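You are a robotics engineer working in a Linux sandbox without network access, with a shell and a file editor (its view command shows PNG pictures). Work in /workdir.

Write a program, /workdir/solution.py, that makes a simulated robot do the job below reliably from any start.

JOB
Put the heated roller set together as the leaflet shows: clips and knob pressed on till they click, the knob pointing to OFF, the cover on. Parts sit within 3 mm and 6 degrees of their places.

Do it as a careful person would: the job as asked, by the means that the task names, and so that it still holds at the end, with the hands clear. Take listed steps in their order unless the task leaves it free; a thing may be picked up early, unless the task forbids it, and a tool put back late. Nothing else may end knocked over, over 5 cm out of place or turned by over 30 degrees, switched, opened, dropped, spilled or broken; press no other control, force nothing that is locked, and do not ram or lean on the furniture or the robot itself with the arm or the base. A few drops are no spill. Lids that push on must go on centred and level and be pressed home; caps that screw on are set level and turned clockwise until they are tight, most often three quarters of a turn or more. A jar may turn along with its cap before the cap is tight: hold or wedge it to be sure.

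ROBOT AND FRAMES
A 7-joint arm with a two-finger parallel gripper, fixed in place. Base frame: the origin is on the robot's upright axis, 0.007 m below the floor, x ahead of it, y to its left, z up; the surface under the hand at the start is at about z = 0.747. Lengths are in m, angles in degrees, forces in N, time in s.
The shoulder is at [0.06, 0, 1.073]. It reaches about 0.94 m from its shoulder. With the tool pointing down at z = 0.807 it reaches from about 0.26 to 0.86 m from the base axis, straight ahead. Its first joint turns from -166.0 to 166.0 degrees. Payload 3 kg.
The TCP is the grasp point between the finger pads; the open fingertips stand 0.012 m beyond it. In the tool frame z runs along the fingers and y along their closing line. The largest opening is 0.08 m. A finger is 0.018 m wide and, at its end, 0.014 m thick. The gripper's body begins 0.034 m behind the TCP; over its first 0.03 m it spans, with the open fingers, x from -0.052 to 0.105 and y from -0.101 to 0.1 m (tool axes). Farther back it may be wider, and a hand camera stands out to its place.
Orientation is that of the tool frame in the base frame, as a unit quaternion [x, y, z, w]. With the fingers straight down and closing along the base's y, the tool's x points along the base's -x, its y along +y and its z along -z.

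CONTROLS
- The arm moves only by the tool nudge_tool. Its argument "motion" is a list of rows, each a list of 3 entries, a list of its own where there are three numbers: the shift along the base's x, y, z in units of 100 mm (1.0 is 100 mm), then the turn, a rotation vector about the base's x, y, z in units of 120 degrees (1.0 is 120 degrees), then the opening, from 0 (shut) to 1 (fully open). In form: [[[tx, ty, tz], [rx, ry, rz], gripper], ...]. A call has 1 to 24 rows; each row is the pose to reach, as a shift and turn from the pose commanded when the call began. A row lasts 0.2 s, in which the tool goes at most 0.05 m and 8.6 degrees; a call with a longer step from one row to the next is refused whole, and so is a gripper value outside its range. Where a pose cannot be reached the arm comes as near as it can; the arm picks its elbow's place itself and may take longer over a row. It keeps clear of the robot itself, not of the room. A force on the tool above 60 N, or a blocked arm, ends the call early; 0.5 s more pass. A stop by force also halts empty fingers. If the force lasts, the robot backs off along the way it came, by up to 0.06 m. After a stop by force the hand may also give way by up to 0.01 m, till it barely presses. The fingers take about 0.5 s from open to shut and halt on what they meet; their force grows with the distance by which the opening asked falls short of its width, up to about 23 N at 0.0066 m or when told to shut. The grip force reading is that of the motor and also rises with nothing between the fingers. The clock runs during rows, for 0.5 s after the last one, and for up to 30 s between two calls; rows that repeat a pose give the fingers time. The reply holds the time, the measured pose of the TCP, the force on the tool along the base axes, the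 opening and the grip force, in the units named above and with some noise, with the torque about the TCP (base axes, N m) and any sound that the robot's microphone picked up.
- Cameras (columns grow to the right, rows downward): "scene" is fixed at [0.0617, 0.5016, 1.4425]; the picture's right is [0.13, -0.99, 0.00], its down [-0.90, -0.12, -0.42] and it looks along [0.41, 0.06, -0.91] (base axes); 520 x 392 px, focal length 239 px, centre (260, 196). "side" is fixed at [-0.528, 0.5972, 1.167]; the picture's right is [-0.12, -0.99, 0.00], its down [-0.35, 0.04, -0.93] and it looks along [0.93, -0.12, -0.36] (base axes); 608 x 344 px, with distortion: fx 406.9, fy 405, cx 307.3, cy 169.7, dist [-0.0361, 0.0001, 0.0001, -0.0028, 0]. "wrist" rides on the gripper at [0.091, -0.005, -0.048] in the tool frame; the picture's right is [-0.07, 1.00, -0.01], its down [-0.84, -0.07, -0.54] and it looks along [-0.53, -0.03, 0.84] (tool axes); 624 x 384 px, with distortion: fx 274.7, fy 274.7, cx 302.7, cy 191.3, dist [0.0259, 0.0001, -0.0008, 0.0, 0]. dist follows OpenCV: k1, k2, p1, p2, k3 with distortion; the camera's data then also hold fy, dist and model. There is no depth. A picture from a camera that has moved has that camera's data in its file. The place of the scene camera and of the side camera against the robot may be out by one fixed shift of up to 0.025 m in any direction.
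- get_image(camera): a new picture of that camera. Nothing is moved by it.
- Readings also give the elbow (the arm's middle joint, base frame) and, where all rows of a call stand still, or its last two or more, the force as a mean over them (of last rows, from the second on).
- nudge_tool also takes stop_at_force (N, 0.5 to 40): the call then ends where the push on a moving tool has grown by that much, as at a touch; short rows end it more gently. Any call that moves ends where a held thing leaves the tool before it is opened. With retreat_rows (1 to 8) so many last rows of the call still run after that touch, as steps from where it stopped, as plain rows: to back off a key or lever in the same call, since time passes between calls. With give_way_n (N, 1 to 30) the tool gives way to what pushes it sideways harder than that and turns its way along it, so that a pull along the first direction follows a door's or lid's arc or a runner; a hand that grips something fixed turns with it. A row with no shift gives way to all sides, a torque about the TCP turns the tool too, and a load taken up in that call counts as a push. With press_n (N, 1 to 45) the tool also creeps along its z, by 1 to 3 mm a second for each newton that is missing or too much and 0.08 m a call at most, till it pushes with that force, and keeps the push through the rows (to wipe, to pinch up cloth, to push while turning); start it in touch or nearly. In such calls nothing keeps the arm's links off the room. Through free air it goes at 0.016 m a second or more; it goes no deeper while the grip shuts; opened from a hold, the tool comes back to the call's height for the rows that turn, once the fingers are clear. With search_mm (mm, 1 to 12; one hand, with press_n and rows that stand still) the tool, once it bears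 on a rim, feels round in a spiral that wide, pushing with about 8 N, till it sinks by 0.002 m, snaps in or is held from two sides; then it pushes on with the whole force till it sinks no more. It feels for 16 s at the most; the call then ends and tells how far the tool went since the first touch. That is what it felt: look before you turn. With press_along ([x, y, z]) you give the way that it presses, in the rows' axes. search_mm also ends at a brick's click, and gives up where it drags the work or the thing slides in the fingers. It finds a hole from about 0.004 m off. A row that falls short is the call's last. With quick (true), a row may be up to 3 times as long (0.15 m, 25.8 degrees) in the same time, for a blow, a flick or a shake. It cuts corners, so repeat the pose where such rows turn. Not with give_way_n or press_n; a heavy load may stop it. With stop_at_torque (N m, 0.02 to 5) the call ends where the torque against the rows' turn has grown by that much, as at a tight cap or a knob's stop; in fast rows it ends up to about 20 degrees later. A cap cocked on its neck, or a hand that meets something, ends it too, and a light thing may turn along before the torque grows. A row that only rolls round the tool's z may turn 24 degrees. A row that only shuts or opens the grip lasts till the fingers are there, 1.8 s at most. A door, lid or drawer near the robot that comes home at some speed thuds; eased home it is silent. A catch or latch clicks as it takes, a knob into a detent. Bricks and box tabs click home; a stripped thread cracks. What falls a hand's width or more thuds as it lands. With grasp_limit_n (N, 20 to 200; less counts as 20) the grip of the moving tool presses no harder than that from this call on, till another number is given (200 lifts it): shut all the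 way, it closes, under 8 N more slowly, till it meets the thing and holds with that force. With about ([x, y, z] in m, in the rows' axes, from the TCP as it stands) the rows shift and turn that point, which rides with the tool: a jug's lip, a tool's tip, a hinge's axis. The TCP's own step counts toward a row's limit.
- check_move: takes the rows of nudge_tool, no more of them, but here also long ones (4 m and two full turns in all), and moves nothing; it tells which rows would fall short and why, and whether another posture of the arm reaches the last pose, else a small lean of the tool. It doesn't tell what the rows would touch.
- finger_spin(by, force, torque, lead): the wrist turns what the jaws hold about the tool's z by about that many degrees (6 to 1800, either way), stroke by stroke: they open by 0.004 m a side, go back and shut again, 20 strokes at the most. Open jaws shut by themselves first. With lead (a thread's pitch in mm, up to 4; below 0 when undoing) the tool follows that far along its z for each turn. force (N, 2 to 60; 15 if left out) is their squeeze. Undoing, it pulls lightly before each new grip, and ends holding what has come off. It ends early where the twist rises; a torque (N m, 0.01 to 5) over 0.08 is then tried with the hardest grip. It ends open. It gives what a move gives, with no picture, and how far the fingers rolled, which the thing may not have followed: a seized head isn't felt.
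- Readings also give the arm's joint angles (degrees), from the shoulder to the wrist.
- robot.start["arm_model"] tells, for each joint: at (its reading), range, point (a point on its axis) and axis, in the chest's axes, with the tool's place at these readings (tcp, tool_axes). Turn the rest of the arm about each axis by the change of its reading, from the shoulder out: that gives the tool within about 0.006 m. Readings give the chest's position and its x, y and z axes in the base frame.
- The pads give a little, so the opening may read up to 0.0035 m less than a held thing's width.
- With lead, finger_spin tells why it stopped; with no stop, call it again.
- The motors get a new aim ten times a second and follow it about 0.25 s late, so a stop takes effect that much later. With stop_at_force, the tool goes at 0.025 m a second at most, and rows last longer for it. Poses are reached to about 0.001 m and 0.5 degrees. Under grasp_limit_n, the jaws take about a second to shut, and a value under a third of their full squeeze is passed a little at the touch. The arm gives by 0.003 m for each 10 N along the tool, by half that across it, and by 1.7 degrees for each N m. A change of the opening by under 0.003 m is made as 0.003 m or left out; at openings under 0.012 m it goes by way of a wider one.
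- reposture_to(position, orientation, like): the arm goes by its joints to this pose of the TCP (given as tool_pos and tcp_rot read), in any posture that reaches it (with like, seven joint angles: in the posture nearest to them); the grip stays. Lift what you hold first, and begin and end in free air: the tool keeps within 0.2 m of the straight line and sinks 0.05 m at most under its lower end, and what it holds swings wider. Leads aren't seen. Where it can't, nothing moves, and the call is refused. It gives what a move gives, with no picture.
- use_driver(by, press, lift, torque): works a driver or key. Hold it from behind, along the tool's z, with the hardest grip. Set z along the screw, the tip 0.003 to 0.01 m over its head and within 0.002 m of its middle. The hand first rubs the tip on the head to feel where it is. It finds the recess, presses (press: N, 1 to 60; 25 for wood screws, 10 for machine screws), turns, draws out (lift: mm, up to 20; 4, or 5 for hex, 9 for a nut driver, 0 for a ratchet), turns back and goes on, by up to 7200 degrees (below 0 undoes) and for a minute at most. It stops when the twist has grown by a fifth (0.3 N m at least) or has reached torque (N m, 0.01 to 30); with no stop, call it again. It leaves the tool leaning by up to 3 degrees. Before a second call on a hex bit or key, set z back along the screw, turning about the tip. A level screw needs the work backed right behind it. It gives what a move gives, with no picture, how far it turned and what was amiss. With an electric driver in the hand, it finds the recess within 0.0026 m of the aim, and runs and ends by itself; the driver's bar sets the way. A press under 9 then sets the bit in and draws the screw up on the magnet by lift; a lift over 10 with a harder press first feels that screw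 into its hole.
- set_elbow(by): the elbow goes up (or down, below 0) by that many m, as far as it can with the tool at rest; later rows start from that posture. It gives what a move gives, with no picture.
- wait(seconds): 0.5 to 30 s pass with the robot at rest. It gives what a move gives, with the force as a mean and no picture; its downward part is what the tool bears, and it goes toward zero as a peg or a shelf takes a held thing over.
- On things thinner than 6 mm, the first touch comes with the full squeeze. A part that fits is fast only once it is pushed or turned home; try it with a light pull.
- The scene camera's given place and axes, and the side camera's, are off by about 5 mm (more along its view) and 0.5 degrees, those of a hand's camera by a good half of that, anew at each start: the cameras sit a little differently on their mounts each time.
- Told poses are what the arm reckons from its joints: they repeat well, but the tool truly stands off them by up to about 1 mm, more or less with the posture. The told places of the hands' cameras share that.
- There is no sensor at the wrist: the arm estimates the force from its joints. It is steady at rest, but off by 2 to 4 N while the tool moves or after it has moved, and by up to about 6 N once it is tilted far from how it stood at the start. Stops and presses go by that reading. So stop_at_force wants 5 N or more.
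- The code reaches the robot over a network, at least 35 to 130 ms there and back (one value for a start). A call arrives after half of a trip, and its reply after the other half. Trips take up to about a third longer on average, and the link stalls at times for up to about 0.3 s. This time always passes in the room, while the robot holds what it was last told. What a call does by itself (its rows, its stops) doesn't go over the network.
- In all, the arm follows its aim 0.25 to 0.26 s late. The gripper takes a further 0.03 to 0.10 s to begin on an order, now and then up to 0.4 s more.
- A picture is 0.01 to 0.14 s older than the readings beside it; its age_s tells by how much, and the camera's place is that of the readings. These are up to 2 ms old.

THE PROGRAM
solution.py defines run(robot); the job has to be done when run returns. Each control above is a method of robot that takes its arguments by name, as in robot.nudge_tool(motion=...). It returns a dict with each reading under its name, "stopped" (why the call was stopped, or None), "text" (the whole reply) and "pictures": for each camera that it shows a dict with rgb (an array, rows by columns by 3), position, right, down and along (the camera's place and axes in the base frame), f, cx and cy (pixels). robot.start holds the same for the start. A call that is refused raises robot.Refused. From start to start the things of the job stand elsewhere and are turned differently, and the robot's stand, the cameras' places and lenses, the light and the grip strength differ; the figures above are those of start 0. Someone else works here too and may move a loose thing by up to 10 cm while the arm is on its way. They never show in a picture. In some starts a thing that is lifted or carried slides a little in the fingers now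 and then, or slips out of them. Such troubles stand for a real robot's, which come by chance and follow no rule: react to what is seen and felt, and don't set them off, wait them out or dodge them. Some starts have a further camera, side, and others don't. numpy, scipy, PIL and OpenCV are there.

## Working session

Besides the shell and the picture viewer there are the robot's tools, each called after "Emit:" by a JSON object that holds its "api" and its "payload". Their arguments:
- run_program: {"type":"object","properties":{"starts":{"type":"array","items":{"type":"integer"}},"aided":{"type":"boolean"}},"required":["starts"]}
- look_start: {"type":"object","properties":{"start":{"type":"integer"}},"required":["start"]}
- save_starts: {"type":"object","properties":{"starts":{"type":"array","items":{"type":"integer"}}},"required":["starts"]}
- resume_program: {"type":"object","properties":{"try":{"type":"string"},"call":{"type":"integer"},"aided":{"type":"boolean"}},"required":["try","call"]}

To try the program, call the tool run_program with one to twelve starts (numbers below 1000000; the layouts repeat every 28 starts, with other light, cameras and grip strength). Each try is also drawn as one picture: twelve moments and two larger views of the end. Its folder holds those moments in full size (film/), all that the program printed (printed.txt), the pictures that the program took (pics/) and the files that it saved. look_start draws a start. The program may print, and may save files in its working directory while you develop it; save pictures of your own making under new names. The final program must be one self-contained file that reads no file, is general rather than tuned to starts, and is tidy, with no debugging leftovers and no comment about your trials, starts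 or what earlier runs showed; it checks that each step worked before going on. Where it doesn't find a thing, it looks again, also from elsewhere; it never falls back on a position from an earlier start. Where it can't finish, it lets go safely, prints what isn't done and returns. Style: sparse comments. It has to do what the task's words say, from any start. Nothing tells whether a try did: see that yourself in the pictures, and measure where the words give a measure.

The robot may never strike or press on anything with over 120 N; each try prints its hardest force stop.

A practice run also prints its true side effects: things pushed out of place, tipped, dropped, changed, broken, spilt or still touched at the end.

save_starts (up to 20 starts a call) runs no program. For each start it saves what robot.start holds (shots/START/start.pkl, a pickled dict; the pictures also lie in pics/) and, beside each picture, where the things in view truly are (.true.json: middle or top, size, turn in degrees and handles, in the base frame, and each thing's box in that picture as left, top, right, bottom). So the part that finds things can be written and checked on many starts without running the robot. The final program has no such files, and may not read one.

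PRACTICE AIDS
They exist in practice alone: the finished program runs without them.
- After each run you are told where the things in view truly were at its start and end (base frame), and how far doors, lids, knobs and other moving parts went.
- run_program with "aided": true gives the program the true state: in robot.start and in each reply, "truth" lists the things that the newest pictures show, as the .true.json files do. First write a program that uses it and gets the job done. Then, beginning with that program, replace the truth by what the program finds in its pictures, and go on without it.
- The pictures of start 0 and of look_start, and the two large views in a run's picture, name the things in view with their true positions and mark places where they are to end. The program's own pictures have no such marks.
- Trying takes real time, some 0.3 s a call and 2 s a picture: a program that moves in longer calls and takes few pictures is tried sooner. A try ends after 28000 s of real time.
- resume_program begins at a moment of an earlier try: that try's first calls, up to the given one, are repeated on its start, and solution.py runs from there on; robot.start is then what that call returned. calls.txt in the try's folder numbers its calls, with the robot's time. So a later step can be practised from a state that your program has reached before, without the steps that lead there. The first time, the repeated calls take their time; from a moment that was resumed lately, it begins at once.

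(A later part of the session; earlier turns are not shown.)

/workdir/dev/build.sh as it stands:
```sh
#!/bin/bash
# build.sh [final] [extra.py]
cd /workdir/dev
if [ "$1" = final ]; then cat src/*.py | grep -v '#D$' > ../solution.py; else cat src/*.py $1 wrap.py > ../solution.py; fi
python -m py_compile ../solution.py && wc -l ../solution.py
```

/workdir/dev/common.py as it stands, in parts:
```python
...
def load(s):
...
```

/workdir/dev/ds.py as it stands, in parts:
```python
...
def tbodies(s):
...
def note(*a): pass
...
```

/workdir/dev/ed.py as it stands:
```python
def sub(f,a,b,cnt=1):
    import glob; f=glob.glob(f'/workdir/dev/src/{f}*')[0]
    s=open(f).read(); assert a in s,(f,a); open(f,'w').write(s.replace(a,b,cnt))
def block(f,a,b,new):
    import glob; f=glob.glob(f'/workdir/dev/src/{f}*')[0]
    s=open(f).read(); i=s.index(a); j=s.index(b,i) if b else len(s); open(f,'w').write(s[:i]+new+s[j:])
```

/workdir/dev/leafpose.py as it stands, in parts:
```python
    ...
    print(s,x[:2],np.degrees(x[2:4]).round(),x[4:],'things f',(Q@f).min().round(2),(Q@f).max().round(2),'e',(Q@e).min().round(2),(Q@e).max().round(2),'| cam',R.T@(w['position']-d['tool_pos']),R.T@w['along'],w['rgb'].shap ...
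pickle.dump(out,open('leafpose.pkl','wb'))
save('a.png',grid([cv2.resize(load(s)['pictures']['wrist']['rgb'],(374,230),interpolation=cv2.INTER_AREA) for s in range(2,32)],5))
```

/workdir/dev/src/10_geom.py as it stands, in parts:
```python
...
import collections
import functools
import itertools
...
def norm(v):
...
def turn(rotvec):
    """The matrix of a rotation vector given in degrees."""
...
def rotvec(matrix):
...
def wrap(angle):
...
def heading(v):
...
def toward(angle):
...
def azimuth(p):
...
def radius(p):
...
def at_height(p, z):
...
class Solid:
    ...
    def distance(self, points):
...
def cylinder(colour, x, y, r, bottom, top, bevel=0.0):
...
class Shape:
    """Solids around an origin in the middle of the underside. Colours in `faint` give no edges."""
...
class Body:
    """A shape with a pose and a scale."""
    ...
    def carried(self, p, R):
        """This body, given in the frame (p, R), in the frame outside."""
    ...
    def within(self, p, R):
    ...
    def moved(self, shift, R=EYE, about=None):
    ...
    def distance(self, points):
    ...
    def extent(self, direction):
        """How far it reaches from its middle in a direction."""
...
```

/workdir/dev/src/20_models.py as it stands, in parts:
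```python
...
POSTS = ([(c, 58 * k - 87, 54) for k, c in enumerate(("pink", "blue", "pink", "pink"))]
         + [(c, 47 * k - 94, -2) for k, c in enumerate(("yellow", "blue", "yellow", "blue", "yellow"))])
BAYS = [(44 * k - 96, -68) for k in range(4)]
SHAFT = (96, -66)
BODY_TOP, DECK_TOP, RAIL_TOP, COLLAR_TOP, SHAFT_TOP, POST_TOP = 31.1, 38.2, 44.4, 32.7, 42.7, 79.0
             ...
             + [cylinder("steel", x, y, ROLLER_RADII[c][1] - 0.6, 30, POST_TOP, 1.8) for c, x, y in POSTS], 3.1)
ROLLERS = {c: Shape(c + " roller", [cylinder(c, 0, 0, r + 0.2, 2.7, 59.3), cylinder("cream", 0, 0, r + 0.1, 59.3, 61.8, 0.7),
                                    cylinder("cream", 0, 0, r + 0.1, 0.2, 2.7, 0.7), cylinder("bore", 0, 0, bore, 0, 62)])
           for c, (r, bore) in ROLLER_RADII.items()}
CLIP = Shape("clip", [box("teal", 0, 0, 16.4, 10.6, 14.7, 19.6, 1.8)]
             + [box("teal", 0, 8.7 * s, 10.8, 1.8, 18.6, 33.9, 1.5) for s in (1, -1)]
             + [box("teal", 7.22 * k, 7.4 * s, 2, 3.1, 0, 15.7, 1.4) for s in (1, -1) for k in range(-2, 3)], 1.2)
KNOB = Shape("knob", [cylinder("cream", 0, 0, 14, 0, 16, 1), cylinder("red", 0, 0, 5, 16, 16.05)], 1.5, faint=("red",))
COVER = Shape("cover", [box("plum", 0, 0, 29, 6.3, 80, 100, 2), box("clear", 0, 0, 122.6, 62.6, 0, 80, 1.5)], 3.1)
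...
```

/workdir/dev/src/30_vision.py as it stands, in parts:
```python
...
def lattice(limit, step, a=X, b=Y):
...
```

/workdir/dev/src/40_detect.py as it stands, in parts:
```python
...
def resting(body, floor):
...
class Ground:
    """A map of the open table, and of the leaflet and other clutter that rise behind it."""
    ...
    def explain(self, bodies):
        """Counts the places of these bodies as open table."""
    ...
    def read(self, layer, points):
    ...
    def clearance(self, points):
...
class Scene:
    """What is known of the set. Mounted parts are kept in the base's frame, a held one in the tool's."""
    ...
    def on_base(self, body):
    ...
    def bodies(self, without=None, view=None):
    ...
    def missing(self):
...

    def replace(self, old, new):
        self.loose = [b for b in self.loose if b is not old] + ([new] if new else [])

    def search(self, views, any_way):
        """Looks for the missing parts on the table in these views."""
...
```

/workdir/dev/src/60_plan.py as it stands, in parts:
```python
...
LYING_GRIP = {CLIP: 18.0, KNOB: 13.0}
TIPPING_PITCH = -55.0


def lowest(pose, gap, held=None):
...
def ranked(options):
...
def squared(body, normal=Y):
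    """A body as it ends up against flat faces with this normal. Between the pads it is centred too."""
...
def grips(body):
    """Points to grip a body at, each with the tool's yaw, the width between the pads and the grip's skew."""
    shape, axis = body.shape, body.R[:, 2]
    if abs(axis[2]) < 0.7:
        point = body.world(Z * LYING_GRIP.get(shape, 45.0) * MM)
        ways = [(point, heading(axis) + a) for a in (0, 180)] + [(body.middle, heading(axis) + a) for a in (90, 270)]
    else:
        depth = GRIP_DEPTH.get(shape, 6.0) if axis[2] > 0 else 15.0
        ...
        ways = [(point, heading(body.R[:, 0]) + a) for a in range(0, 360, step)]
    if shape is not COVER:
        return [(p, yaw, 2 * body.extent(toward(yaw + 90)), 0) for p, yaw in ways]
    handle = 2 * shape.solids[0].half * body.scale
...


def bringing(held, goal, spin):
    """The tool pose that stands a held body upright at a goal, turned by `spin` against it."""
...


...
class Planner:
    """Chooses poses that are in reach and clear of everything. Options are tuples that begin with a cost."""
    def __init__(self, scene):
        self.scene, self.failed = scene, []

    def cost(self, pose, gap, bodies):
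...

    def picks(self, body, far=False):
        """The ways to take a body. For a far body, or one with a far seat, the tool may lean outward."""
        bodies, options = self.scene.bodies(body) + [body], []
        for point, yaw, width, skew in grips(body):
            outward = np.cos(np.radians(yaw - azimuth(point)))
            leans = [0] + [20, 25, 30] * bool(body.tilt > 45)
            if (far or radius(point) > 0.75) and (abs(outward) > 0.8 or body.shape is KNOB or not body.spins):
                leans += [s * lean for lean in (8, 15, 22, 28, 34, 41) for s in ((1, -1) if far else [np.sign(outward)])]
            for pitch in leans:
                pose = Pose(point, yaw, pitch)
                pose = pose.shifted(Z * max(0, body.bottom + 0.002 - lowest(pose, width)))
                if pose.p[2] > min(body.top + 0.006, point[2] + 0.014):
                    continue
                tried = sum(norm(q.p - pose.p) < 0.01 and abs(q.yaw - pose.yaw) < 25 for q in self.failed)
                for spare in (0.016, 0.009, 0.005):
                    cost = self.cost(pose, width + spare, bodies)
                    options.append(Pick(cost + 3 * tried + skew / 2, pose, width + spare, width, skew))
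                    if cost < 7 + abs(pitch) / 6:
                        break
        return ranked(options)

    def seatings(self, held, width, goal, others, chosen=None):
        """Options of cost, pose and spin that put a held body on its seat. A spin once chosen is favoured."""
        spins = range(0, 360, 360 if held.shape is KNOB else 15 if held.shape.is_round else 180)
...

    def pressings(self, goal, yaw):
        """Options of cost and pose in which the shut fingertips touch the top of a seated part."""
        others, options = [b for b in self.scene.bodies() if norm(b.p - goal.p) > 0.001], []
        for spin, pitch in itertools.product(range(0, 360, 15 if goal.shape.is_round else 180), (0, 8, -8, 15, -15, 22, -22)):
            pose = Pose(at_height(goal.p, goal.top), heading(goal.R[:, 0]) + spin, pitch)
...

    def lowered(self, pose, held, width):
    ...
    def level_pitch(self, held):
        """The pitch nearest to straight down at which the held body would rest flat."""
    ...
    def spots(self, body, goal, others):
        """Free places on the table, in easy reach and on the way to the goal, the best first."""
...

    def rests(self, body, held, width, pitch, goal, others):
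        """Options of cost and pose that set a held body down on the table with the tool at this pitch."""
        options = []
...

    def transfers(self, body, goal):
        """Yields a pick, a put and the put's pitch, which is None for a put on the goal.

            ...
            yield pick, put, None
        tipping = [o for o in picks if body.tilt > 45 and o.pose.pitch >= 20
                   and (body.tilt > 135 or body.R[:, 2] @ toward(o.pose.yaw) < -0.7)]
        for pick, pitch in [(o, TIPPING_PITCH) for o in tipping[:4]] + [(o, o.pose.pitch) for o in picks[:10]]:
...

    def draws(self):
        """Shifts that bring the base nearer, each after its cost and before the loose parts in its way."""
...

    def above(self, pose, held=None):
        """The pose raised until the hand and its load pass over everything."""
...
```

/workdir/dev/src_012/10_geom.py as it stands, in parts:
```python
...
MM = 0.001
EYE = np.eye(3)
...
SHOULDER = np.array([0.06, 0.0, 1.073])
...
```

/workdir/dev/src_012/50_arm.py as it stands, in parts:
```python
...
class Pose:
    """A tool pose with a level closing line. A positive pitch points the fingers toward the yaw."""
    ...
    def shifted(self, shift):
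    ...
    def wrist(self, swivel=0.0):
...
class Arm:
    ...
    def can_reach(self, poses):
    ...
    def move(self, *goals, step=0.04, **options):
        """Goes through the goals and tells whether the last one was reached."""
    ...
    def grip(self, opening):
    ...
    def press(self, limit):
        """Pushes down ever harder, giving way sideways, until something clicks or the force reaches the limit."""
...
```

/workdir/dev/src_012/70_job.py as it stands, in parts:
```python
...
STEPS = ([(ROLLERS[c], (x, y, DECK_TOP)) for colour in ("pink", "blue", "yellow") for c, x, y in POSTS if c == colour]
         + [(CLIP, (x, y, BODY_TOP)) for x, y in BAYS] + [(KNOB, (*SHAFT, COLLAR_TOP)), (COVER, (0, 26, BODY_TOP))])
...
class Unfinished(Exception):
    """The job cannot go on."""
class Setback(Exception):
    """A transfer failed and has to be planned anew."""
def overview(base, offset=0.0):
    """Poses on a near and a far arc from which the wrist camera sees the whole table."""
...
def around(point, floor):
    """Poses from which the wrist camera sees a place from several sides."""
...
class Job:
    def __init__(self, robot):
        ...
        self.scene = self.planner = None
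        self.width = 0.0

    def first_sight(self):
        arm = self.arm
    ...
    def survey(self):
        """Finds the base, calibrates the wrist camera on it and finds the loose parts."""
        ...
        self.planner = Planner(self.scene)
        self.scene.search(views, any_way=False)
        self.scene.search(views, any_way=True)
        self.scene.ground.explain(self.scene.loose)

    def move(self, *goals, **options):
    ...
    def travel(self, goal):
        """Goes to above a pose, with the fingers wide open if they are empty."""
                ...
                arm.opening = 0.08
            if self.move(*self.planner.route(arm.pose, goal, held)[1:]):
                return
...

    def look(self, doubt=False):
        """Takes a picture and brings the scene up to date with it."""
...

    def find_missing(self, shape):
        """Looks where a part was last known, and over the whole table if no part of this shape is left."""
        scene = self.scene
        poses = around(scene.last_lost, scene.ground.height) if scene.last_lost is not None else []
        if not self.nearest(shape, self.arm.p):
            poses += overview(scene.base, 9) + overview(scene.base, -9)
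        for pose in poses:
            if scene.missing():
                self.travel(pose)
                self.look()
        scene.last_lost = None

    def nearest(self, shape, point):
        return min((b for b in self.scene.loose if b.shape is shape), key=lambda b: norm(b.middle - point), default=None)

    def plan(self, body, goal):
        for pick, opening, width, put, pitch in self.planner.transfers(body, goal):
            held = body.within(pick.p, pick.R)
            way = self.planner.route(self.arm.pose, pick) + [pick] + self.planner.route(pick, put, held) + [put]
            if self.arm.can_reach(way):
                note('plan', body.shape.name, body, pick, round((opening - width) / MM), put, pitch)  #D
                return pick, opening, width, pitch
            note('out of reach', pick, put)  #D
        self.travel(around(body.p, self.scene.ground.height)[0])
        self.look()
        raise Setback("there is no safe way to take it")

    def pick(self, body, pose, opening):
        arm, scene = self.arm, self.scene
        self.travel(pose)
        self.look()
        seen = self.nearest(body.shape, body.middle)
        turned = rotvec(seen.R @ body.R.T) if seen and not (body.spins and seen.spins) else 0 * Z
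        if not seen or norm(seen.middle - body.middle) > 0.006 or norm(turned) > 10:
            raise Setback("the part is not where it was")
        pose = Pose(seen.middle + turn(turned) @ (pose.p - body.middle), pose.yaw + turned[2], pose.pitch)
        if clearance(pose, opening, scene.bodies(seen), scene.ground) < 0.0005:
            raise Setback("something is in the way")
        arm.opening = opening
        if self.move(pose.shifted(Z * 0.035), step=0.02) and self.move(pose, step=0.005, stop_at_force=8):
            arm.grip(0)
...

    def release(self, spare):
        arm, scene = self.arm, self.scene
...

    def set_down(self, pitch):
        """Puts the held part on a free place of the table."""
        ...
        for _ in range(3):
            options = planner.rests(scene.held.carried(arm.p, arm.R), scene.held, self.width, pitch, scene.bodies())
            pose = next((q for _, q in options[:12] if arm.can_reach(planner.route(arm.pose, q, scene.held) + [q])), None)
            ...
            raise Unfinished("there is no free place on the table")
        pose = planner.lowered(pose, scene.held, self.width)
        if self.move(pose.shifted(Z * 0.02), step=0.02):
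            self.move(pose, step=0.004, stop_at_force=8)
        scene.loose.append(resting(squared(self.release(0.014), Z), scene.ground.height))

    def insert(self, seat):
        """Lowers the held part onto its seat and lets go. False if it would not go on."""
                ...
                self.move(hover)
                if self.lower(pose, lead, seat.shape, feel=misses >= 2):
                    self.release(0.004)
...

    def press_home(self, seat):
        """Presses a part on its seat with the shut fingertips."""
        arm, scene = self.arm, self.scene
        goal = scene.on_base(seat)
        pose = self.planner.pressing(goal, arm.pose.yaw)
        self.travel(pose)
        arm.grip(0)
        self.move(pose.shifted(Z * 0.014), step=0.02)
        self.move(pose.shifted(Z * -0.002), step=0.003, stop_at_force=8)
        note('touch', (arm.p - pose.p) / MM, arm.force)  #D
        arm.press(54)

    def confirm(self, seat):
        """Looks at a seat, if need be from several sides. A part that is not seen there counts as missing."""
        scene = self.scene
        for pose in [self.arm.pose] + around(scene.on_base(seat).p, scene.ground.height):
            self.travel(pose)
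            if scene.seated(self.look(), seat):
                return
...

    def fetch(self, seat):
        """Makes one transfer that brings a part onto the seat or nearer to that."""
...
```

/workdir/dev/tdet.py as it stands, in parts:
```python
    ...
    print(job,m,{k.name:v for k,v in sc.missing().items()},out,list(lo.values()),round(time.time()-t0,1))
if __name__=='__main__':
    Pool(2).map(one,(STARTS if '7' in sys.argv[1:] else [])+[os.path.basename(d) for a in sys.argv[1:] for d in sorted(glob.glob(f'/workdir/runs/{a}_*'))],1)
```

```bash
cd /workdir/dev; python - <<'E'
from ed import *
block('70','STEPS = ','ENTRY =','''STEPS = ([(ROLLERS[colour], [(x, y, DECK_TOP) for c, x, y in POSTS if c == colour]) for colour in ("pink", "blue", "yellow")]
         + [(CLIP, [(x, y, BODY_TOP) for x, y in BAYS]), (KNOB, [(*SHAFT, COLLAR_TOP)]), (COVER, [(0, 26, BODY_TOP)])])
''')
sub('70','''        self.scene.search(views, any_way=False)
        self.scene.search(views, any_way=True)
        self.scene.ground.explain(self.scene.loose)
''','''        for any_way in (False, True):
            self.scene.search(views, any_way)
            self.scene.ground.explain(self.scene.loose)
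''')
sub('70','''            if self.move(*self.planner.route(arm.pose, goal, held)[1:]):''','''            if self.move(*self.planner.route(arm.pose, goal, held)[1:], step=0.028 if held else 0.045):''')
block('70','    def find_missing','    def release','''    def find_missing(self, shape):
        """Looks where a part was last known, and over the whole table if no part of this shape is left."""
        scene = self.scene
        poses = around(scene.last_lost, scene.ground.height) if scene.last_lost is not None else []
        if not self.nearest(shape, self.arm.p):
            poses += overview(scene.base, 9) + overview(scene.base, -9)
        for pose in poses:
            if scene.missing():
                self.travel(pose)
                self.look()
        scene.last_lost = None

    def nearest(self, shape, *points):
        return min((b for b in self.scene.loose if b.shape is shape), default=None,
                   key=lambda b: norm((b.middle - points)[:, :2]).sum())

    def plan(self, body, goal):
        route = self.planner.route
        for pick, put, pitch in self.planner.transfers(body, goal):
            held = body.within(pick.pose.p, pick.pose.R)
            if self.arm.can_reach(route(self.arm.pose, pick.pose) + [pick.pose] + route(pick.pose, put, held) + [put]):
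                note('plan', body.shape.name, body, pick.pose, round((pick.opening - pick.width) / MM), pick.skew, round(pick.cost), put, pitch)  #D
                return pick, pitch
            note('out of reach', pick.pose, put)  #D
        self.travel(around(body.p, self.scene.ground.height)[0])
        self.look()
        raise Setback("there is no safe way to take it")

    def grasp(self, body, pick):
        """Comes down on a body and shuts the fingers on it."""
        arm, scene, pose = self.arm, self.scene, pick.pose
        if clearance(pose, pick.opening, scene.bodies(body), scene.ground) < 0.0005:
            raise Setback("something is in the way")
        arm.opening, self.width = pick.opening, pick.width
        if self.move(pose.shifted(Z * 0.035), step=0.02) and self.move(pose, step=0.005, stop_at_force=8):
            arm.grip(0)
            note('gripped', round((arm.gap - self.width) / MM, 1), (arm.p - pose.p) / MM, arm.force)  #D
            if -0.005 < arm.gap - pick.width < 0.003 + 0.0004 * pick.skew:
                return
            arm.grip(pick.opening)
        self.planner.failed.append(pose)
        raise Setback("the part could not be gripped")

    def pick_up(self, body, pick):
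        arm, scene, pose = self.arm, self.scene, pick.pose
        self.travel(pose)
        self.look()
        seen = self.nearest(body.shape, body.middle)
        turned = rotvec(seen.R @ body.R.T) if seen and not (body.spins and seen.spins) else 0 * Z
        if not seen or norm(seen.middle - body.middle) > 0.006 or norm(turned) > 10:
            raise Setback("the part is not where it was")
        pose = Pose(seen.middle + turn(turned) @ (pose.p - body.middle), pose.yaw + turned[2], pose.pitch)
        self.grasp(seen, pick._replace(pose=pose))
        scene.replace(seen, None)
        scene.held = squared(seen.within(arm.p, arm.R))

''')
sub('70','''    def set_down(self, pitch):''','''    def set_down(self, pitch, goal):''')
sub('70','''self.width, pitch, scene.bodies())''','''self.width, pitch, goal, scene.bodies())''')
sub('70','feel=misses >= 2','feel=misses > 0')
block('70','    def press_home','    def confirm','''    def press_home(self, seat):
        """Presses a part on its seat with the shut fingertips."""
        arm, scene = self.arm, self.scene
        goal = scene.on_base(seat)
        options = self.planner.pressings(goal, arm.pose.yaw)
        pose = next((q for _, q in options[:10] if arm.can_reach([self.planner.above(q), q.shifted(Z * -0.02)])), None)
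        if not pose:
            raise Setback("there is no safe way to press it")
        self.travel(pose)
        arm.grip(0)
        if self.move(pose.shifted(Z * 0.02), step=0.02):
            self.move(pose.shifted(Z * -0.002), step=0.003, stop_at_force=8)
        note('touch', pose, (arm.p - pose.p) / MM, arm.force)  #D
        if arm.p[2] > pose.p[2] + 0.006:
            raise Setback("it stands too high to be pressed")
        arm.press(54)

''')
block('70','    def fetch',None,'''    def draw_base(self, goal):
        """Slides the base a little nearer by its middle post, or first takes a part out of its way."""
        arm, scene, planner = self.arm, self.scene, self.planner
        for _, shift, blocking in planner.draws()[:1]:
            if blocking:
                pick, pitch = self.plan(blocking[0], scene.base)
                self.pick_up(blocking[0], pick)
                return self.set_down(pitch, goal)
            middle = Body(POST, np.array([0, -2, DECK_TOP]) * MM * scene.base.scale, EYE, scene.base.scale)
            middle = next((m for m in scene.mounted if norm(m.p - middle.p) < 0.001), middle)
            handle = scene.on_base(middle)
            for pick in planner.picks(handle)[:1]:
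                self.travel(pick.pose)
                self.look()
                if norm(scene.on_base(middle).p - handle.p) < 0.003:
                    self.grasp(handle, pick)
                    start = arm.p
                    self.move(pick.pose.shifted(shift), step=0.004, stop_at_force=30)
                    note('drawn', (arm.p - start) / MM, arm.force)  #D
                    scene.base = scene.base.moved(at_height(arm.p - start, 0))
                    arm.grip(pick.opening)
                    self.travel(arm.pose)
                    self.look()
                return
        raise Unfinished("the base is out of reach")

    def fetch(self, seat):
        """Makes one transfer that brings a part onto the seat or nearer to that."""
        scene = self.scene
        self.find_missing(seat.shape)
        goal = scene.on_base(seat)
        if not self.planner.in_reach(goal):
            return self.draw_base(goal)
        body = self.nearest(seat.shape, self.arm.p, goal.p)
        if not body:
            raise Unfinished(f"no {seat.shape.name} was found")
        pick, pitch = self.plan(body, goal)
        self.pick_up(body, pick)
        if pitch is not None:
            self.set_down(pitch, goal)
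        elif not self.insert(seat):
            raise Setback("the part would not go on")

    def mount(self, seat):
        arm, scene = self.arm, self.scene
        clicks, trouble = arm.clicks, "it was moved too often"
        for _ in range(20):
            try:
                if scene.held:
                    self.set_down(self.planner.level_pitch(scene.held), scene.on_base(seat))
                if seat not in scene.mounted:
                    clicks = arm.clicks
                    self.fetch(seat)
                if seat in scene.mounted:
                    self.confirm(seat)
                    if seat.shape not in (CLIP, KNOB) or arm.clicks > clicks:
                        return
                    self.press_home(seat)
                    trouble = "it did not click"
            except Setback as setback:
                trouble = setback
                note('SETBACK', seat.shape.name, setback)  #D
        raise Unfinished(f"the {seat.shape.name} could not be put on: {trouble}")

    def assemble(self):
        self.survey()
        base = self.scene.base
        for shape, places in STEPS:
            seats = [Body(shape, np.array(place) * MM * base.scale, EYE, base.scale) for place in places]
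            for seat in sorted(seats, key=lambda s: -radius(self.scene.on_base(s).p)):
                self.mount(seat)
                self.to_do[shape.name] -= 1

    def withdraw(self):
        """Lets go of whatever is still held and takes the hand clear."""
        arm, scene = self.arm, self.scene
        with contextlib.suppress(Setback, Unfinished):
            if scene and scene.held:
                self.set_down(self.planner.level_pitch(scene.held), scene.base)
        with contextlib.suppress(Setback):
            if scene:
                self.travel(Pose(SHOULDER + 0.45 * toward(azimuth(arm.p)), azimuth(arm.p)))


def run(robot):
    job = Job(robot)
    try:
        job.assemble()
        print("The roller set is put together.")
    except (Unfinished, robot.Refused) as trouble:
        left = ", ".join(f"{count} x {name}" for name, count in job.to_do.items() if count)
        print(f"Stopped because {trouble}. Not put on: {left}.")
    job.withdraw()
''')
sub('70','''        self.width = 0.0
''','''        self.width = 0.0
        self.to_do = {shape.name: len(places) for shape, places in STEPS}
''')
sub('10','import functools','import contextlib\nimport functools')
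sub('20','ROLLERS = ','POST = Shape("post", [cylinder("steel", 0, 0, 6.4, 0, POST_TOP - DECK_TOP)])\nROLLERS = ')
sub('60','''    def draws(self):''','''    def in_reach(self, goal):
        """Whether a part can be held on its seat without leaning far."""
        return radius(goal.p) < 0.76 or any(abs(o.pose.pitch) < 20 and not o.skew and o.cost < 17 for o in self.picks(goal))

    def draws(self):''')
E
cat > tplan.py <<'E'
from ds import *
import sys,time
LP=pickle.load(open('leafpose.pkl','rb'))
def fake(s):
    T=tbodies(s); T=[T[0]]+[resting(t,T[0].p[2]) for t in T[1:]]; x=LP[s]; g=Ground.__new__(Ground); g.height=T[0].p[2]
    G=at_height(SHOULDER,g.height)+lattice(g.SPAN,g.CELL); g.grid=G.reshape(round(len(G)**.5),-1,3)
    f=toward(np.degrees(x[2])); e=np.cross(f,Z); Q=g.grid-[x[0],x[1],0]; P=np.array([t.p for t in T])-[x[0],x[1],0]
    g.bare=(Q@f>min((P@f).min()-.05,-.5))&(Q@f<.14)&(np.abs(Q@e)<.72)&~((Q@f>0)&(np.abs(Q@e)<x[4]/2+.5*(Q@f)))
    g.explain(T); sc=Scene(T[0],g); sc.loose=T[1:]; return sc
def one(s):
    sc=fake(s); pl=Planner(sc); out=[]; t0=time.time(); at=sc.base.p; n=0
    for shape,places in STEPS:
        for seat in sorted([Body(shape,np.array(p)*MM*sc.base.scale,EYE,sc.base.scale) for p in places],key=lambda q:-radius(sc.on_base(q).p)):
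            for k in range(6):
                goal=sc.on_base(seat); tgt=goal
                body=min((b for b in sc.loose if b.shape is shape),key=lambda b:norm(b.middle-[at,goal.p]).sum())
                if not pl.in_reach(goal):
                    c,shift,bl=pl.draws()[0]
                    if not bl: sc.base=sc.base.moved(shift); out.append('DRAW'); continue
                    body,tgt=bl[0],sc.base; out.append('unblock')
                o=next(pl.transfers(body,tgt),None)
                if not o: out.append('FAIL '+shape.name); break
                pick,put,pitch=o; sc.replace(body,None); held=squared(body.within(pick.pose.p,pick.pose.R)); at=put.p; n+=1
                c2=pl.cost(put,pick.width+.004,sc.bodies())
                if pick.cost>12 or c2>14+(pitch==-55)*6 or pitch not in (None,-55) or pitch is None and abs(put.pitch)>1: out.append('%s %s p%d c%.0f/%.0f%s'%(shape.name[:4],'seat' if pitch is None else 'tip' if pitch==-55 else 'move',pick.pose.pitch,pick.cost,c2,' skew%d'%pick.skew if pick.skew else ''))
                if pitch is None:
                    sc.mounted.append(seat)
                    if shape in (CLIP,KNOB):
                        q=pl.pressings(goal,put.yaw)
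                        if not q or q[0][1].pitch: out.append('press %s'%(q and q[0][1].pitch))
                    break
                sc.loose.append(resting(squared(held.carried(put.p,put.R),Z),sc.ground.height))
            else: out.append('LOOP '+shape.name)
    print(s,n,'; '.join(out),'%.0fs'%(time.time()-t0),flush=True)
if __name__=='__main__':
    from multiprocessing import Pool
    Pool(2).map(one,[int(a) for a in sys.argv[1:]] or range(28),1)
E
python tplan.py
```

```text
1 21 pink seat p22 c7/7; clip move p0 c3/2; clip move p0 c3/2 7s
0 21 pink seat p8 c5/4; yell seat p15 c6/6; clip tip p20 c15/10; clip move p20 c8/6; clip move p0 c4/3 9s
2 28 blue seat p15 c6/6; clip move p0 c4/3; clip move p0 c3/2; clip move p0 c3/3; knob move p0 c3/2; knob move p0 c3/2; knob move p0 c3/1; knob move p0 c3/2; knob move p0 c3/1; knob move p0 c3/2; LOOP knob; cove move p41 c30/8 skew13 9s
3 19 blue seat p8 c5/5; yell seat p22 c7/9; clip tip p20 c16/10; cove seat p22 c15/6 10s
5 20 clip move p0 c4/2 7s
4 19 blue seat p22 c10/7; clip move p0 c3/3; clip move p0 c4/2; FAIL clip 12s
6 24 yell seat p-22 c12/9; knob move p0 c3/2; knob move p0 c3/2; knob move p0 c3/1; knob move p0 c3/2; knob move p0 c3/1; knob move p0 c3/2; LOOP knob 7s
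7 19 yell seat p8 c5/6 12s
8 24 pink seat p22 c7/7; FAIL blue roller; yell seat p-8 c7/7; clip move p0 c4/2; clip move p0 c3/3; clip move p0 c3/2; clip move p0 c3/3; knob move p0 c6/2; cove move p28 c19/6 10s
9 22 clip tip p20 c21/10; clip move p0 c4/3; clip move p0 c3/2; knob move p0 c3/2; cove seat p8 c12/4 7s
10 24 knob move p0 c3/2; knob move p0 c3/2; knob move p0 c3/2; knob move p0 c3/1; knob move p0 c3/2; knob move p0 c3/1; LOOP knob 8s
11 21 blue seat p22 c8/7; clip move p20 c7/5; knob move p0 c3/3 7s
13 25 clip move p0 c3/2; knob move p0 c3/2; knob move p0 c3/2; knob move p0 c3/1; knob move p0 c3/2; knob move p0 c3/1; knob move p0 c3/2; LOOP knob 7s
12 21 pink seat p8 c4/4; blue seat p22 c10/7; yell seat p15 c8/9; DRAW; clip seat p8 c5/13; press 15; clip move p0 c3/3; knob move p0 c3/3; cove seat p22 c15/6 14s
14 24 pink seat p22 c8/7; blue seat p15 c7/6; clip tip p30 c21/11; knob move p0 c3/4; knob move p0 c3/1; knob move p0 c3/1; knob move p0 c3/2; knob move p0 c3/1; knob move p0 c3/2; LOOP knob 10s
15 21 clip move p0 c4/3; cove move p41 c15/8 9s
17 22 clip move p0 c5/3; clip move p0 c4/2; knob move p0 c4/4 7s
16 14 clip move p-15 c9/5; FAIL clip; FAIL clip; FAIL clip 9s
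18 21 clip tip p20 c15/10; clip move p0 c4/3; knob move p0 c3/3 8s
19 20 pink seat p15 c6/5; blue seat p22 c8/7; clip move p0 c5/2; knob seat p0 c3/22 8s
20 20 clip move p0 c3/3 6s
21 21 clip move p-22 c9/6; clip move p20 c7/5 10s
22 20 pink seat p22 c10/7; clip move p0 c4/2 7s
23 20 pink seat p8 c4/4; blue seat p8 c6/5; yell move p41 c13/8; cove seat p15 c13/4 15s
24 24 pink move p34 c10/7; pink seat p8 c5/4; yell seat p8 c4/8; yell seat p8 c5/6; clip move p8 c5/3; clip seat p8 c6/10; press 15; clip move p0 c3/3; clip move p0 c4/1; knob seat p22 c7/10; cove move p28 c23/6 21s
25 23 blue move p34 c11/7; yell seat p15 c7/7; clip move p0 c4/1; clip move p0 c4/2; knob move p0 c3/3 9s
26 21 blue seat p15 c6/6; clip move p0 c4/3; clip move p0 c4/2 9s
27 21 clip move p0 c4/3; clip move p0 c4/3 9s
```

```bash
cd /workdir/dev; cat > t.py <<'E'
from tplan import *
for s,shape in ((4,CLIP),(16,CLIP),(8,ROLLERS['blue'])):
    sc=fake(s); pl=Planner(sc); x=LP[s]; f=toward(np.degrees(x[2])); e=np.cross(f,Z)
    if shape is CLIP: sc.loose=[b for b in sc.loose if 'roller' not in b.shape.name]
    for b in sc.loose:
        if b.shape is shape:
            o=sorted((q.distance(b.middle[None])[0].round(3),q.shape.name) for q in sc.bodies(b))[:2]
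            print(s,'r%.2f'%radius(b.p),'axis rel',round(wrap(heading(b.R[:,2])-azimuth(b.p))),'f,e',((b.p-[x[0],x[1],0])@np.array([f,e]).T).round(2),len(pl.picks(b)),o)
for s in (2,6,19):
  sc=fake(s); pl=Planner(sc); sc.loose=[b for b in sc.loose if b.shape is COVER]
  for shape,places in STEPS[:4]: sc.mounted+=[Body(shape,np.array(p)*MM*sc.base.scale,EYE,sc.base.scale) for p in places]
  goal=sc.on_base(Body(KNOB,np.array(STEPS[4][1][0])*MM*sc.base.scale,EYE,sc.base.scale))
  print(s,sc.base.scale,[(k*15,round(Pose(p,y).twist),round(clearance(Pose(p,y),w+.004,sc.bodies(),sc.ground)*1e3,1)) for k,(p,y,w,_) in enumerate(grips(goal))])
E
python t.py | sed 's/np.float64//g'
```

```text
4 r0.80 axis rel -122 f,e [-0.2   0.39] 0 [((0.045), 'cover'), ((0.128), 'clip')]
4 r0.46 axis rel 20 f,e [-0.41 -0.15] 12 [((0.114), 'base'), ((0.229), 'knob')]
4 r0.55 axis rel 170 f,e [-0.37  0.18] 16 [((0.068), 'knob'), ((0.147), 'clip')]
4 r0.66 axis rel 157 f,e [-0.34  0.35] 4 [((0.089), 'cover'), ((0.133), 'clip')]
16 r0.79 axis rel 96 f,e [-0.05  0.11] 2 [((0.061), 'base'), ((0.208), 'clip')]
16 r0.76 axis rel 44 f,e [-0.14  0.31] 3 [((0.049), 'cover'), ((0.123), 'base')]
16 r0.64 axis rel 140 f,e [-0.31  0.37] 0 [((0.048), 'cover'), ((0.097), 'clip')]
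16 r0.56 axis rel -140 f,e [-0.41  0.37] 16 [((0.093), 'knob'), ((0.098), 'clip')]
8 r0.69 axis rel -66 f,e [-0.22 -0.32] 20 [((0.067), 'pink roller'), ((0.119), 'blue roller')]
8 r0.89 axis rel -59 f,e [-0.   -0.27] 0 [((0.107), 'pink roller'), ((0.145), 'base')]
8 r0.56 axis rel -62 f,e [-0.34 -0.25] 20 [((0.066), 'base'), ((0.119), 'blue roller')]
2 0.9501153402537487 [(0, 99, (-7.8)), (15, 114, (-8.3)), (30, 129, (-8.3)), (45, 144, (-8.3)), (60, 159, (-4.7)), (75, 174, (0.1)), (90, 189, (0.3)), (105, 204, (0.3)), (120, 219, (0.3)), (135, -126, (5.8)), (150, -111, (0.5)), (165, -96, (-8.3)), (180, -81, (-7.8)), (195, -66, (-8.3)), (210, -51, (-8.3)), (225, -36, (-8.3)), (240, -21, (-4.7)), (255, -6, (-1.2)), (270, 9, (-3.9)), (285, 24, (-3.9)), (300, 39, (-3.9)), (315, 54, (-3.9)), (330, 69, (-3.4)), (345, 84, (-8.3))]
6 0.9385813148788927 [(0, 103, (-7.8)), (15, 118, (-7.8)), (30, 133, (-7.8)), (45, 148, (-7.8)), (60, 163, (-4.9)), (75, 178, (0.7)), (90, 193, (0.9)), (105, 208, (0.8)), (120, 223, (0.9)), (135, -122, (5.7)), (150, -107, (0.1)), (165, -92, (-7.8)), (180, -77, (-7.8)), (195, -62, (-7.8)), (210, -47, (-7.8)), (225, -32, (-7.8)), (240, -17, (-4.9)), (255, -2, (-0.8)), (270, 13, (-3.3)), (285, 28, (-3.3)), (300, 43, (-3.3)), (315, 58, (-3.3)), (330, 73, (-2.5)), (345, 88, (-7.8))]
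19 0.9803921568627451 [(0, -99, (-8.7)), (15, -84, (-7.8)), (30, -69, (-9.8)), (45, -54, (-9.8)), (60, -39, (-4.9)), (75, -24, (-1.2)), (90, -9, (-1.2)), (105, 6, (-1.2)), (120, 21, (-1.2)), (135, 36, (6.9)), (150, 51, (1.1)), (165, 66, (-8.9)), (180, 81, (-8.7)), (195, 96, (-7.8)), (210, 111, (-9.8)), (225, 126, (-9.8)), (240, 141, (-4.9)), (255, 156, (-0.8)), (270, 171, (-5.1)), (285, 186, (-5.4)), (300, 201, (-5.4)), (315, 216, (-5.4)), (330, -129, (-3.3)), (345, -114, (-8.9))]
```

```bash
cd /workdir/dev; cat > t.py <<'E'
from tplan import *
sc=fake(8); pl=Planner(sc); b=max(sc.loose,key=lambda b:radius(b.p)); print(radius(b.p),b.p,LP[8])
sc.loose=[q for q in sc.loose if 'pink' not in q.shape.name]
for p,y,w,_ in grips(b):
    for pitch in (34,41,48,-34,-41,-48):
        q=Pose(p,y,pitch); d=norm(q.wrist()-SHOULDER)
        if d<.72: print(round(q.twist),pitch,round(d,4),[round(clearance(q,w+.016,B,sc.ground)*1e3,1) for B in ([],sc.bodies(b),[b])],round((lowest(q,w)-b.bottom)*1e3))
E
python t.py | sed 's/np.float64//g'; grep -h "out of reach" ../runs/01[12]*/notes.txt | cut -d' ' -f2- | sort | uniq -c | head -20
```

```text
0.8919669276380151 [0.517 0.766 0.732] [0.729 0.601 0.899 0.528 0.451 0.325]
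171 -41 0.7165 [20.0, 20.0, (8.2)] 39
171 -48 0.7138 [20.0, (17.3), (8.2)] 40
186 -41 0.7156 [20.0, 20.0, (8.2)] 39
186 -48 0.7128 [20.0, (7.3), (8.2)] 40
-9 41 0.7165 [20.0, 20.0, (8.2)] 13
-9 48 0.7138 [20.0, (17.3), (8.2)] 0
6 41 0.7156 [20.0, 20.0, (8.2)] 13
6 48 0.7128 [20.0, (7.3), (8.2)] 0
      1 out of reach P(r0.41 az28 z0.763 tw-11 p0) P(r0.53 az69 z0.763 tw150 p0)
      1 out of reach P(r0.41 az28 z0.763 tw-11 p0) P(r0.54 az66 z0.763 tw150 p0)
      1 out of reach P(r0.41 az28 z0.765 tw169 p20) P(r0.54 az66 z0.769 tw0 p-55)
      1 out of reach P(r0.41 az28 z0.765 tw169 p20) P(r0.54 az66 z0.769 tw20 p-55)
      1 out of reach P(r0.41 az28 z0.766 tw169 p25) P(r0.54 az66 z0.768 tw0 p-55)
      1 out of reach P(r0.41 az28 z0.766 tw169 p25) P(r0.54 az66 z0.768 tw20 p-55)
      1 out of reach P(r0.41 az28 z0.770 tw169 p30) P(r0.54 az66 z0.768 tw0 p-55)
      1 out of reach P(r0.41 az28 z0.770 tw169 p30) P(r0.54 az66 z0.768 tw20 p-55)
      1 out of reach P(r0.56 az-7 z0.763 tw6 p0) P(r0.46 az20 z0.763 tw150 p0)
      1 out of reach P(r0.56 az-7 z0.763 tw6 p0) P(r0.47 az12 z0.763 tw150 p0)
      1 out of reach P(r0.56 az-7 z0.765 tw186 p20) P(r0.54 az66 z0.769 tw0 p-55)
      1 out of reach P(r0.56 az-7 z0.765 tw186 p20) P(r0.54 az66 z0.769 tw20 p-55)
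      1 out of reach P(r0.56 az-7 z0.766 tw186 p25) P(r0.54 az66 z0.768 tw0 p-55)
      1 out of reach P(r0.56 az-7 z0.766 tw186 p25) P(r0.54 az66 z0.768 tw20 p-55)
      1 out of reach P(r0.56 az-7 z0.770 tw186 p30) P(r0.54 az66 z0.768 tw0 p-55)
      1 out of reach P(r0.56 az-7 z0.770 tw186 p30) P(r0.54 az66 z0.768 tw20 p-55)
      1 out of reach P(r0.67 az9 z0.839 tw107 p0) P(r0.59 az37 z0.868 tw-67 p-0)
      1 out of reach P(r0.86 az74 z0.801 tw1 p22) P(r0.59 az46 z0.836 tw134 p22)
```

```bash
cd /workdir/dev; python - <<'E'
from ed import *
block('60','    if shape is not COVER:\n        return [(p, yaw','def bringing','''    if shape is COVER:
        handle = 2 * shape.solids[0].half * body.scale
        return [(p, yaw + skew, handle[1 - k % 2], abs(skew))
                for k, (p, yaw) in enumerate(ways) for skew in ((0, 13, -13) if k % 2 else (0, 25, -25))]
    return [(p, yaw + skew, 2 * body.extent(toward(yaw + 90)), abs(skew))
            for p, yaw in ways for skew in ((0,) if body.spins else (0, 15, -15, 30, -30))]


''')
block('60','    def picks(self','    def seatings','''    def picks(self, body, far=False):
        """The ways to take a body. The tool may lean to reach farther or to pass what stands beside it."""
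        bodies, options = self.scene.bodies(body) + [body], []
        for point, yaw, width, skew in grips(body):
            outward = np.cos(np.radians(yaw - azimuth(point)))
            leans = [0] + [26, 30] * bool(body.tilt > 45)
            if body.shape is KNOB or not body.spins or abs(outward) > 0.8 and (far or radius(point) > 0.75):
                leans += LEANS + [np.sign(outward) * lean for lean in (28, 34, 41, 46) if radius(point) > 0.78]
            for pitch in leans:
                pose = Pose(point - 0.00012 * pitch * toward(yaw) * (body.tilt < 45), yaw, pitch)
                pose = pose.shifted(Z * max(0, body.bottom + 0.002 - lowest(pose, width)))
                if pose.p[2] > min(body.top + 0.006, point[2] + 0.014):
                    continue
                tried = sum(norm(q.p - pose.p) < 0.01 and abs(q.yaw - pose.yaw) < 25 for q in self.failed)
                for spare in (0.016, 0.009, 0.005):
                    opening = min(0.08, width + spare + 0.0003 * skew)
                    cost = self.cost(pose, opening, bodies)
                    options.append(Pick(cost + 3 * tried + skew / 3, pose, opening, width, skew))
                    if cost < 7 + abs(pitch) / 6:
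                        break
        return ranked(options)

''')
sub('60','TIPPING_PITCH = -55.0\n','TIPPING_PITCH = -55.0\nLEANS = [8, -8, 15, -15, 22, -22]\n')
sub('60','(0, 8, -8, 15, -15, 22, -22))','[0] + LEANS)')
sub('60','if body.tilt > 45 and o.pose.pitch >= 20\n','if body.tilt > 45 and o.pose.pitch >= 20 and not o.skew and o.cost < picks[0].cost + 12\n')
block('70','    def plan(self','    def grasp','''    def plan(self, bodies, goal):
        """The first of these bodies that can be taken, with its pick and the pitch to set it down at."""
        route = self.planner.route
        for body in bodies:
            for pick, put, pitch in self.planner.transfers(body, goal):
                held = body.within(pick.pose.p, pick.pose.R)
                if self.arm.can_reach(route(self.arm.pose, pick.pose) + [pick.pose] + route(pick.pose, put, held) + [put]):
                    note('plan', body.shape.name, body, pick.pose, round((pick.opening - pick.width) / MM), pick.skew, round(pick.cost), put, pitch)  #D
                    return body, pick, pitch
                note('out of reach', pick.pose, put)  #D
        self.travel(around(bodies[0].p, self.scene.ground.height)[0])
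        self.look()
        raise Setback("there is no safe way to take it")

''')
block('70','    def draw_base','            middle = Body(POST','''    def transfer(self, bodies, seat):
        """Brings one of these bodies onto the seat, or else to a better place on the table."""
        body, pick, pitch = self.plan(bodies, self.scene.on_base(seat))
        self.pick_up(body, pick)
        if pitch is not None:
            self.set_down(pitch, self.scene.on_base(seat))
        elif not self.insert(seat):
            raise Setback("the part would not go on")

    def draw_base(self, seat):
        """Slides the base a little nearer by its middle post, or first takes a part out of its way."""
        arm, scene, planner = self.arm, self.scene, self.planner
        for _, shift, blocking in planner.draws()[:1]:
            if blocking:
                return self.transfer(blocking, seat)
''')
block('70','    def fetch','    def mount','''    def fetch(self, seat):
        """Takes the next step toward filling a seat. If no such part can be taken, its neighbours make room."""
        scene = self.scene
        self.find_missing(seat.shape)
        goal = scene.on_base(seat)
        parts = scene.nearest(seat.shape, self.arm.p, goal.p)
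        if not parts:
            raise Unfinished(f"no {seat.shape.name} was found")
        if not self.planner.in_reach(goal):
            return self.draw_base(seat)
        beside = ranked((b.distance(parts[0].middle[None])[0] - b.top, b) for b in scene.loose if b not in parts)
        return self.transfer(parts + [b for _, b in beside[:2]], seat)

''')
block('70','    def nearest','    def plan','')
sub('70','if not self.nearest(shape, self.arm.p):','if not scene.nearest(shape, self.arm.p):')
sub('70','seen = self.nearest(body.shape, body.middle)','seen = next(iter(scene.nearest(body.shape, body.middle)), None)')
sub('40','    def replace(self','''    def nearest(self, shape, *points):
        """The loose parts of a shape, by their distance from these points."""
        return sorted((b for b in self.loose if b.shape is shape), key=lambda b: norm((b.middle - points)[:, :2]).sum())

    def replace(self''')
s=open('tplan.py').read()
s=s.replace("body=min((b for b in sc.loose if b.shape is shape),key=lambda b:norm(b.middle-[at,goal.p]).sum())","parts=sc.nearest(shape,at,goal.p); C=parts+[b for _,b in ranked((b.distance(parts[0].middle[None])[0]-b.top,b) for b in sc.loose if b not in parts)[:2]]")
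s=s.replace("body,tgt=bl[0],sc.base; out","C=bl; out").replace("o=next(pl.transfers(body,tgt),None)","body,o=next(((b,o) for b in C for o in pl.transfers(b,tgt)),(0,0))").replace("%(shape.name[:4]","%(body.shape.name[:4]").replace("or pitch not in (None,-55) or","or pitch not in (None,-55) and (body.shape is not CLIP or pitch or pick.skew) or")
open('tplan.py','w').write(s)
E
python tplan.py
```

```text
1 21 pink seat p22 c7/7 21s
0 22 pink seat p8 c4/4; yell seat p15 c6/5; clip move p-22 c8/5 24s
2 23 blue seat p15 c6/6; knob seat p-8 c5/6; cove move p46 c26/9 skew13 22s
3 27 blue seat p8 c5/5; yell seat p15 c9/7; yell seat p8 c5/4; LOOP clip; LOOP clip; cove seat p22 c15/6 32s
4 22 blue seat p22 c10/7; clip move p22 c16/5 skew15 24s
5 20  19s
6 19 yell seat p-22 c12/8; knob seat p-8 c5/6 18s
7 19 yell seat p8 c5/7 20s
8 24 pink seat p22 c7/7; blue move p41 c14/8; yell seat p-8 c7/6; knob seat p8 c5/10; cove seat p22 c18/6 26s
9 22 knob seat p-8 c5/10; cove seat p8 c12/4 24s
10 19 knob seat p-8 c7/6 17s
11 20 blue seat p22 c8/7; clip tip p22 c14/10; clip move p8 c5/4; knob seat p-15 c6/8 20s
12 20 pink seat p8 c4/4; blue seat p22 c10/7; yell seat p15 c8/11; DRAW; clip seat p8 c5/13; press 15; knob seat p-15 c8/11; press -8; cove seat p22 c14/6 29s
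13 20 knob seat p-15 c8/8; press -8 23s
14 20 pink seat p22 c7/7; blue seat p15 c6/6; clip tip p22 c13/10; knob seat p-8 c6/6 23s
15 21 cove move p34 c15/7 20s
17 21 knob seat p8 c5/10 21s
16 22 clip move p-15 c9/5; clip move p-15 c13/5 skew15; clip move p15 c11/4 skew15 24s
18 21 knob seat p-15 c6/8; press -8 21s
19 20 pink seat p15 c6/5; blue seat p22 c8/7; knob seat p15 c7/13 23s
20 20  20s
21 21 clip move p-22 c9/6; clip move p8 c5/3 22s
22 20 pink seat p22 c10/7 18s
23 20 pink seat p8 c4/4; blue seat p8 c6/5; yell move p41 c12/8; cove seat p15 c13/5 24s
25 22 blue move p34 c10/7; yell seat p15 c7/7; knob seat p-8 c5/8; press -8 20s
24 23 pink seat p22 c12/7; yell seat p8 c4/9; yell seat p8 c5/6; clip move p8 c5/3; clip seat p8 c6/10; press 15; knob seat p22 c7/10; cove move p46 c21/9 34s
26 21 blue seat p15 c6/6 22s
27 21  23s
```

```bash
cd /workdir/dev; cat > t.py <<'E'
from tplan import *
import ds
T0=Planner.transfers
def tr(self,b,g):
    for o in T0(self,b,g):
        if g.shape is CLIP: print(b.shape.name,b.p,round(b.tilt),round(wrap(heading(b.R[:,2])-azimuth(b.p))),'pick',round(o[0].cost),round(o[0].pose.twist),o[0].pose.pitch,'put',o[1].p,round(radius(o[1].p),2),o[2],[(round(p.pose.twist),p.pose.pitch,round(p.cost)) for p in self.picks(b) if p.pose.pitch>=20 and not p.skew][:4])
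        yield o
Planner.transfers=tr
one(3)
E
python t.py | head -n 9
```

```text
clip [0.387 0.345 0.747] 90 171 pick 7 -9 22 put [0.28  0.43  0.757] 0.48 -55.0 [(-9, 22, 7), (-9, 26, 8), (-99, 22, 8), (-9, 30, 8)]
clip [0.279 0.424 0.736] 0 -160 pick 4 -70 0 put [0.421 0.552 0.805] 0.66 None [(-70, 22, 8), (111, 22, 8)]
clip [0.544 0.19  0.747] 90 -134 pick 7 47 22 put [0.28  0.43  0.757] 0.48 -55.0 [(47, 22, 7), (-43, 22, 8), (47, 26, 8), (-43, 26, 8)]
clip [0.279 0.424 0.736] 0 -160 pick 4 -70 0 put [0.435 0.51  0.805] 0.63 None [(-70, 22, 8), (111, 22, 8)]
clip [0.624 0.193 0.747] 90 14 pick 3 14 0 put [0.58 0.25 0.75] 0.58 0 [(14, 22, 7), (14, 26, 7), (-76, 22, 8), (14, 30, 8)]
clip [0.598 0.249 0.747] 90 151 pick 4 60 0 put [0.58 0.25 0.75] 0.58 0 [(60, 22, 7), (60, 26, 8), (150, 22, 9), (60, 30, 9)]
clip [0.597 0.249 0.747] 90 151 pick 4 60 0 put [0.58 0.25 0.75] 0.58 0 [(60, 22, 7), (60, 26, 8), (150, 22, 9), (60, 30, 9)]
clip [0.597 0.249 0.747] 90 151 pick 4 60 0 put [0.58 0.25 0.75] 0.58 0 [(60, 22, 7), (60, 26, 8), (150, 22, 9), (60, 30, 9)]
clip [0.597 0.249 0.747] 90 151 pick 4 60 0 put [0.58 0.25 0.75] 0.58 0 [(60, 22, 7), (60, 26, 8), (150, 22, 9), (60, 30, 9)]
```

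View /workdir/shots/3/pics/000_scene.png

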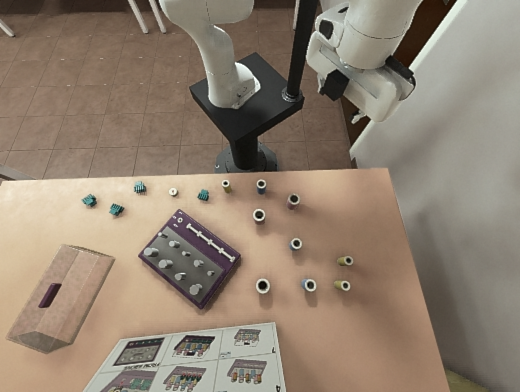

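```bash
cd /workdir/dev; python - <<'E'
from ed import *
block('60','    def rests(self','    def transfers','''    def handiness(self, body, goal, others):
        """The cost of leaving a body like this: a lying one must be fit to be tipped up, the knob turned right."""
        axis = body.R[:, 2]
        if abs(axis[2]) > 0.7:
            return 5 * (1 - body.R[:, 0] @ goal.R[:, 0]) * (body.shape is KNOB)
        if axis @ toward(azimuth(body.p)) > -0.5:
            return np.inf
        return self.cost(Pose(body.middle + Z * 0.005, heading(-axis), 22), 0.05, others) - 5

    def rests(self, body, held, width, pitch, goal, others):
        """Options of cost and pose that set a held body down on the table with the tool at this pitch."""
        options = []
        for rank, spot in enumerate(self.spots(body, goal, others)[:80]):
            used = sum(norm((p - spot)[:2]) < 0.05 for p in self.used) * (pitch != TIPPING_PITCH)
            for twist in (0, -20, 20) if pitch == TIPPING_PITCH else range(-90, 181, 30):
                pose = self.lowered(Pose(spot, azimuth(spot) + twist, pitch), held, width)
                cost = self.handiness(held.carried(pose.p, pose.R), goal, others) + 0.3 * rank + 3 * used
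                if cost < np.inf:
                    options.append((cost + self.cost(pose, width + 0.016, others), pose))
            if sum(o[0] < 8 + abs(pitch) / 6 for o in options) >= 6:
                break
        return ranked(options)

''')
sub('60','self.scene, self.failed = scene, []','self.scene, self.failed, self.used = scene, [], []')
sub('70','''        pose = planner.lowered(pose, scene.held, self.width)
''','''        pose = planner.lowered(pose, scene.held, self.width)
        planner.used.append(pose.p)
''')
sub('70','''        clicks, trouble = arm.clicks, "it was moved too often"
''','''        clicks, trouble = arm.clicks, "it was moved too often"
        self.planner.used.clear()
''')
s=open('tplan.py').read()
s=s.replace("            for k in range(6):","            pl.used.clear()\n            for k in range(6):").replace("                sc.loose.append(resting","                pl.used.append(put.p); sc.loose.append(resting")
open('tplan.py','w').write(s)
E
python tplan.py 3 0 16 24 8 2; ./build.sh
```

```text
3 20 blue seat p8 c5/5; yell seat p15 c9/7; yell seat p8 c5/4; cove seat p22 c15/6 22s
0 22 pink seat p8 c4/4; yell seat p15 c6/5; clip move p-22 c8/5 26s
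16 22 clip move p-15 c9/5; clip move p-15 c13/5 skew15; clip move p15 c11/4 skew15 26s
24 23 pink seat p22 c12/7; yell seat p8 c4/9; yell seat p8 c5/6; clip move p8 c5/3; clip seat p8 c6/10; press 15; knob seat p22 c7/10; cove move p46 c21/9 34s
8 24 pink seat p22 c7/7; blue move p41 c14/8; yell seat p-8 c7/6; knob seat p8 c5/10; cove seat p22 c18/6 28s
2 23 blue seat p15 c6/6; knob seat p-8 c5/6; cove move p46 c26/9 skew13 25s
1569 ../solution.py
```

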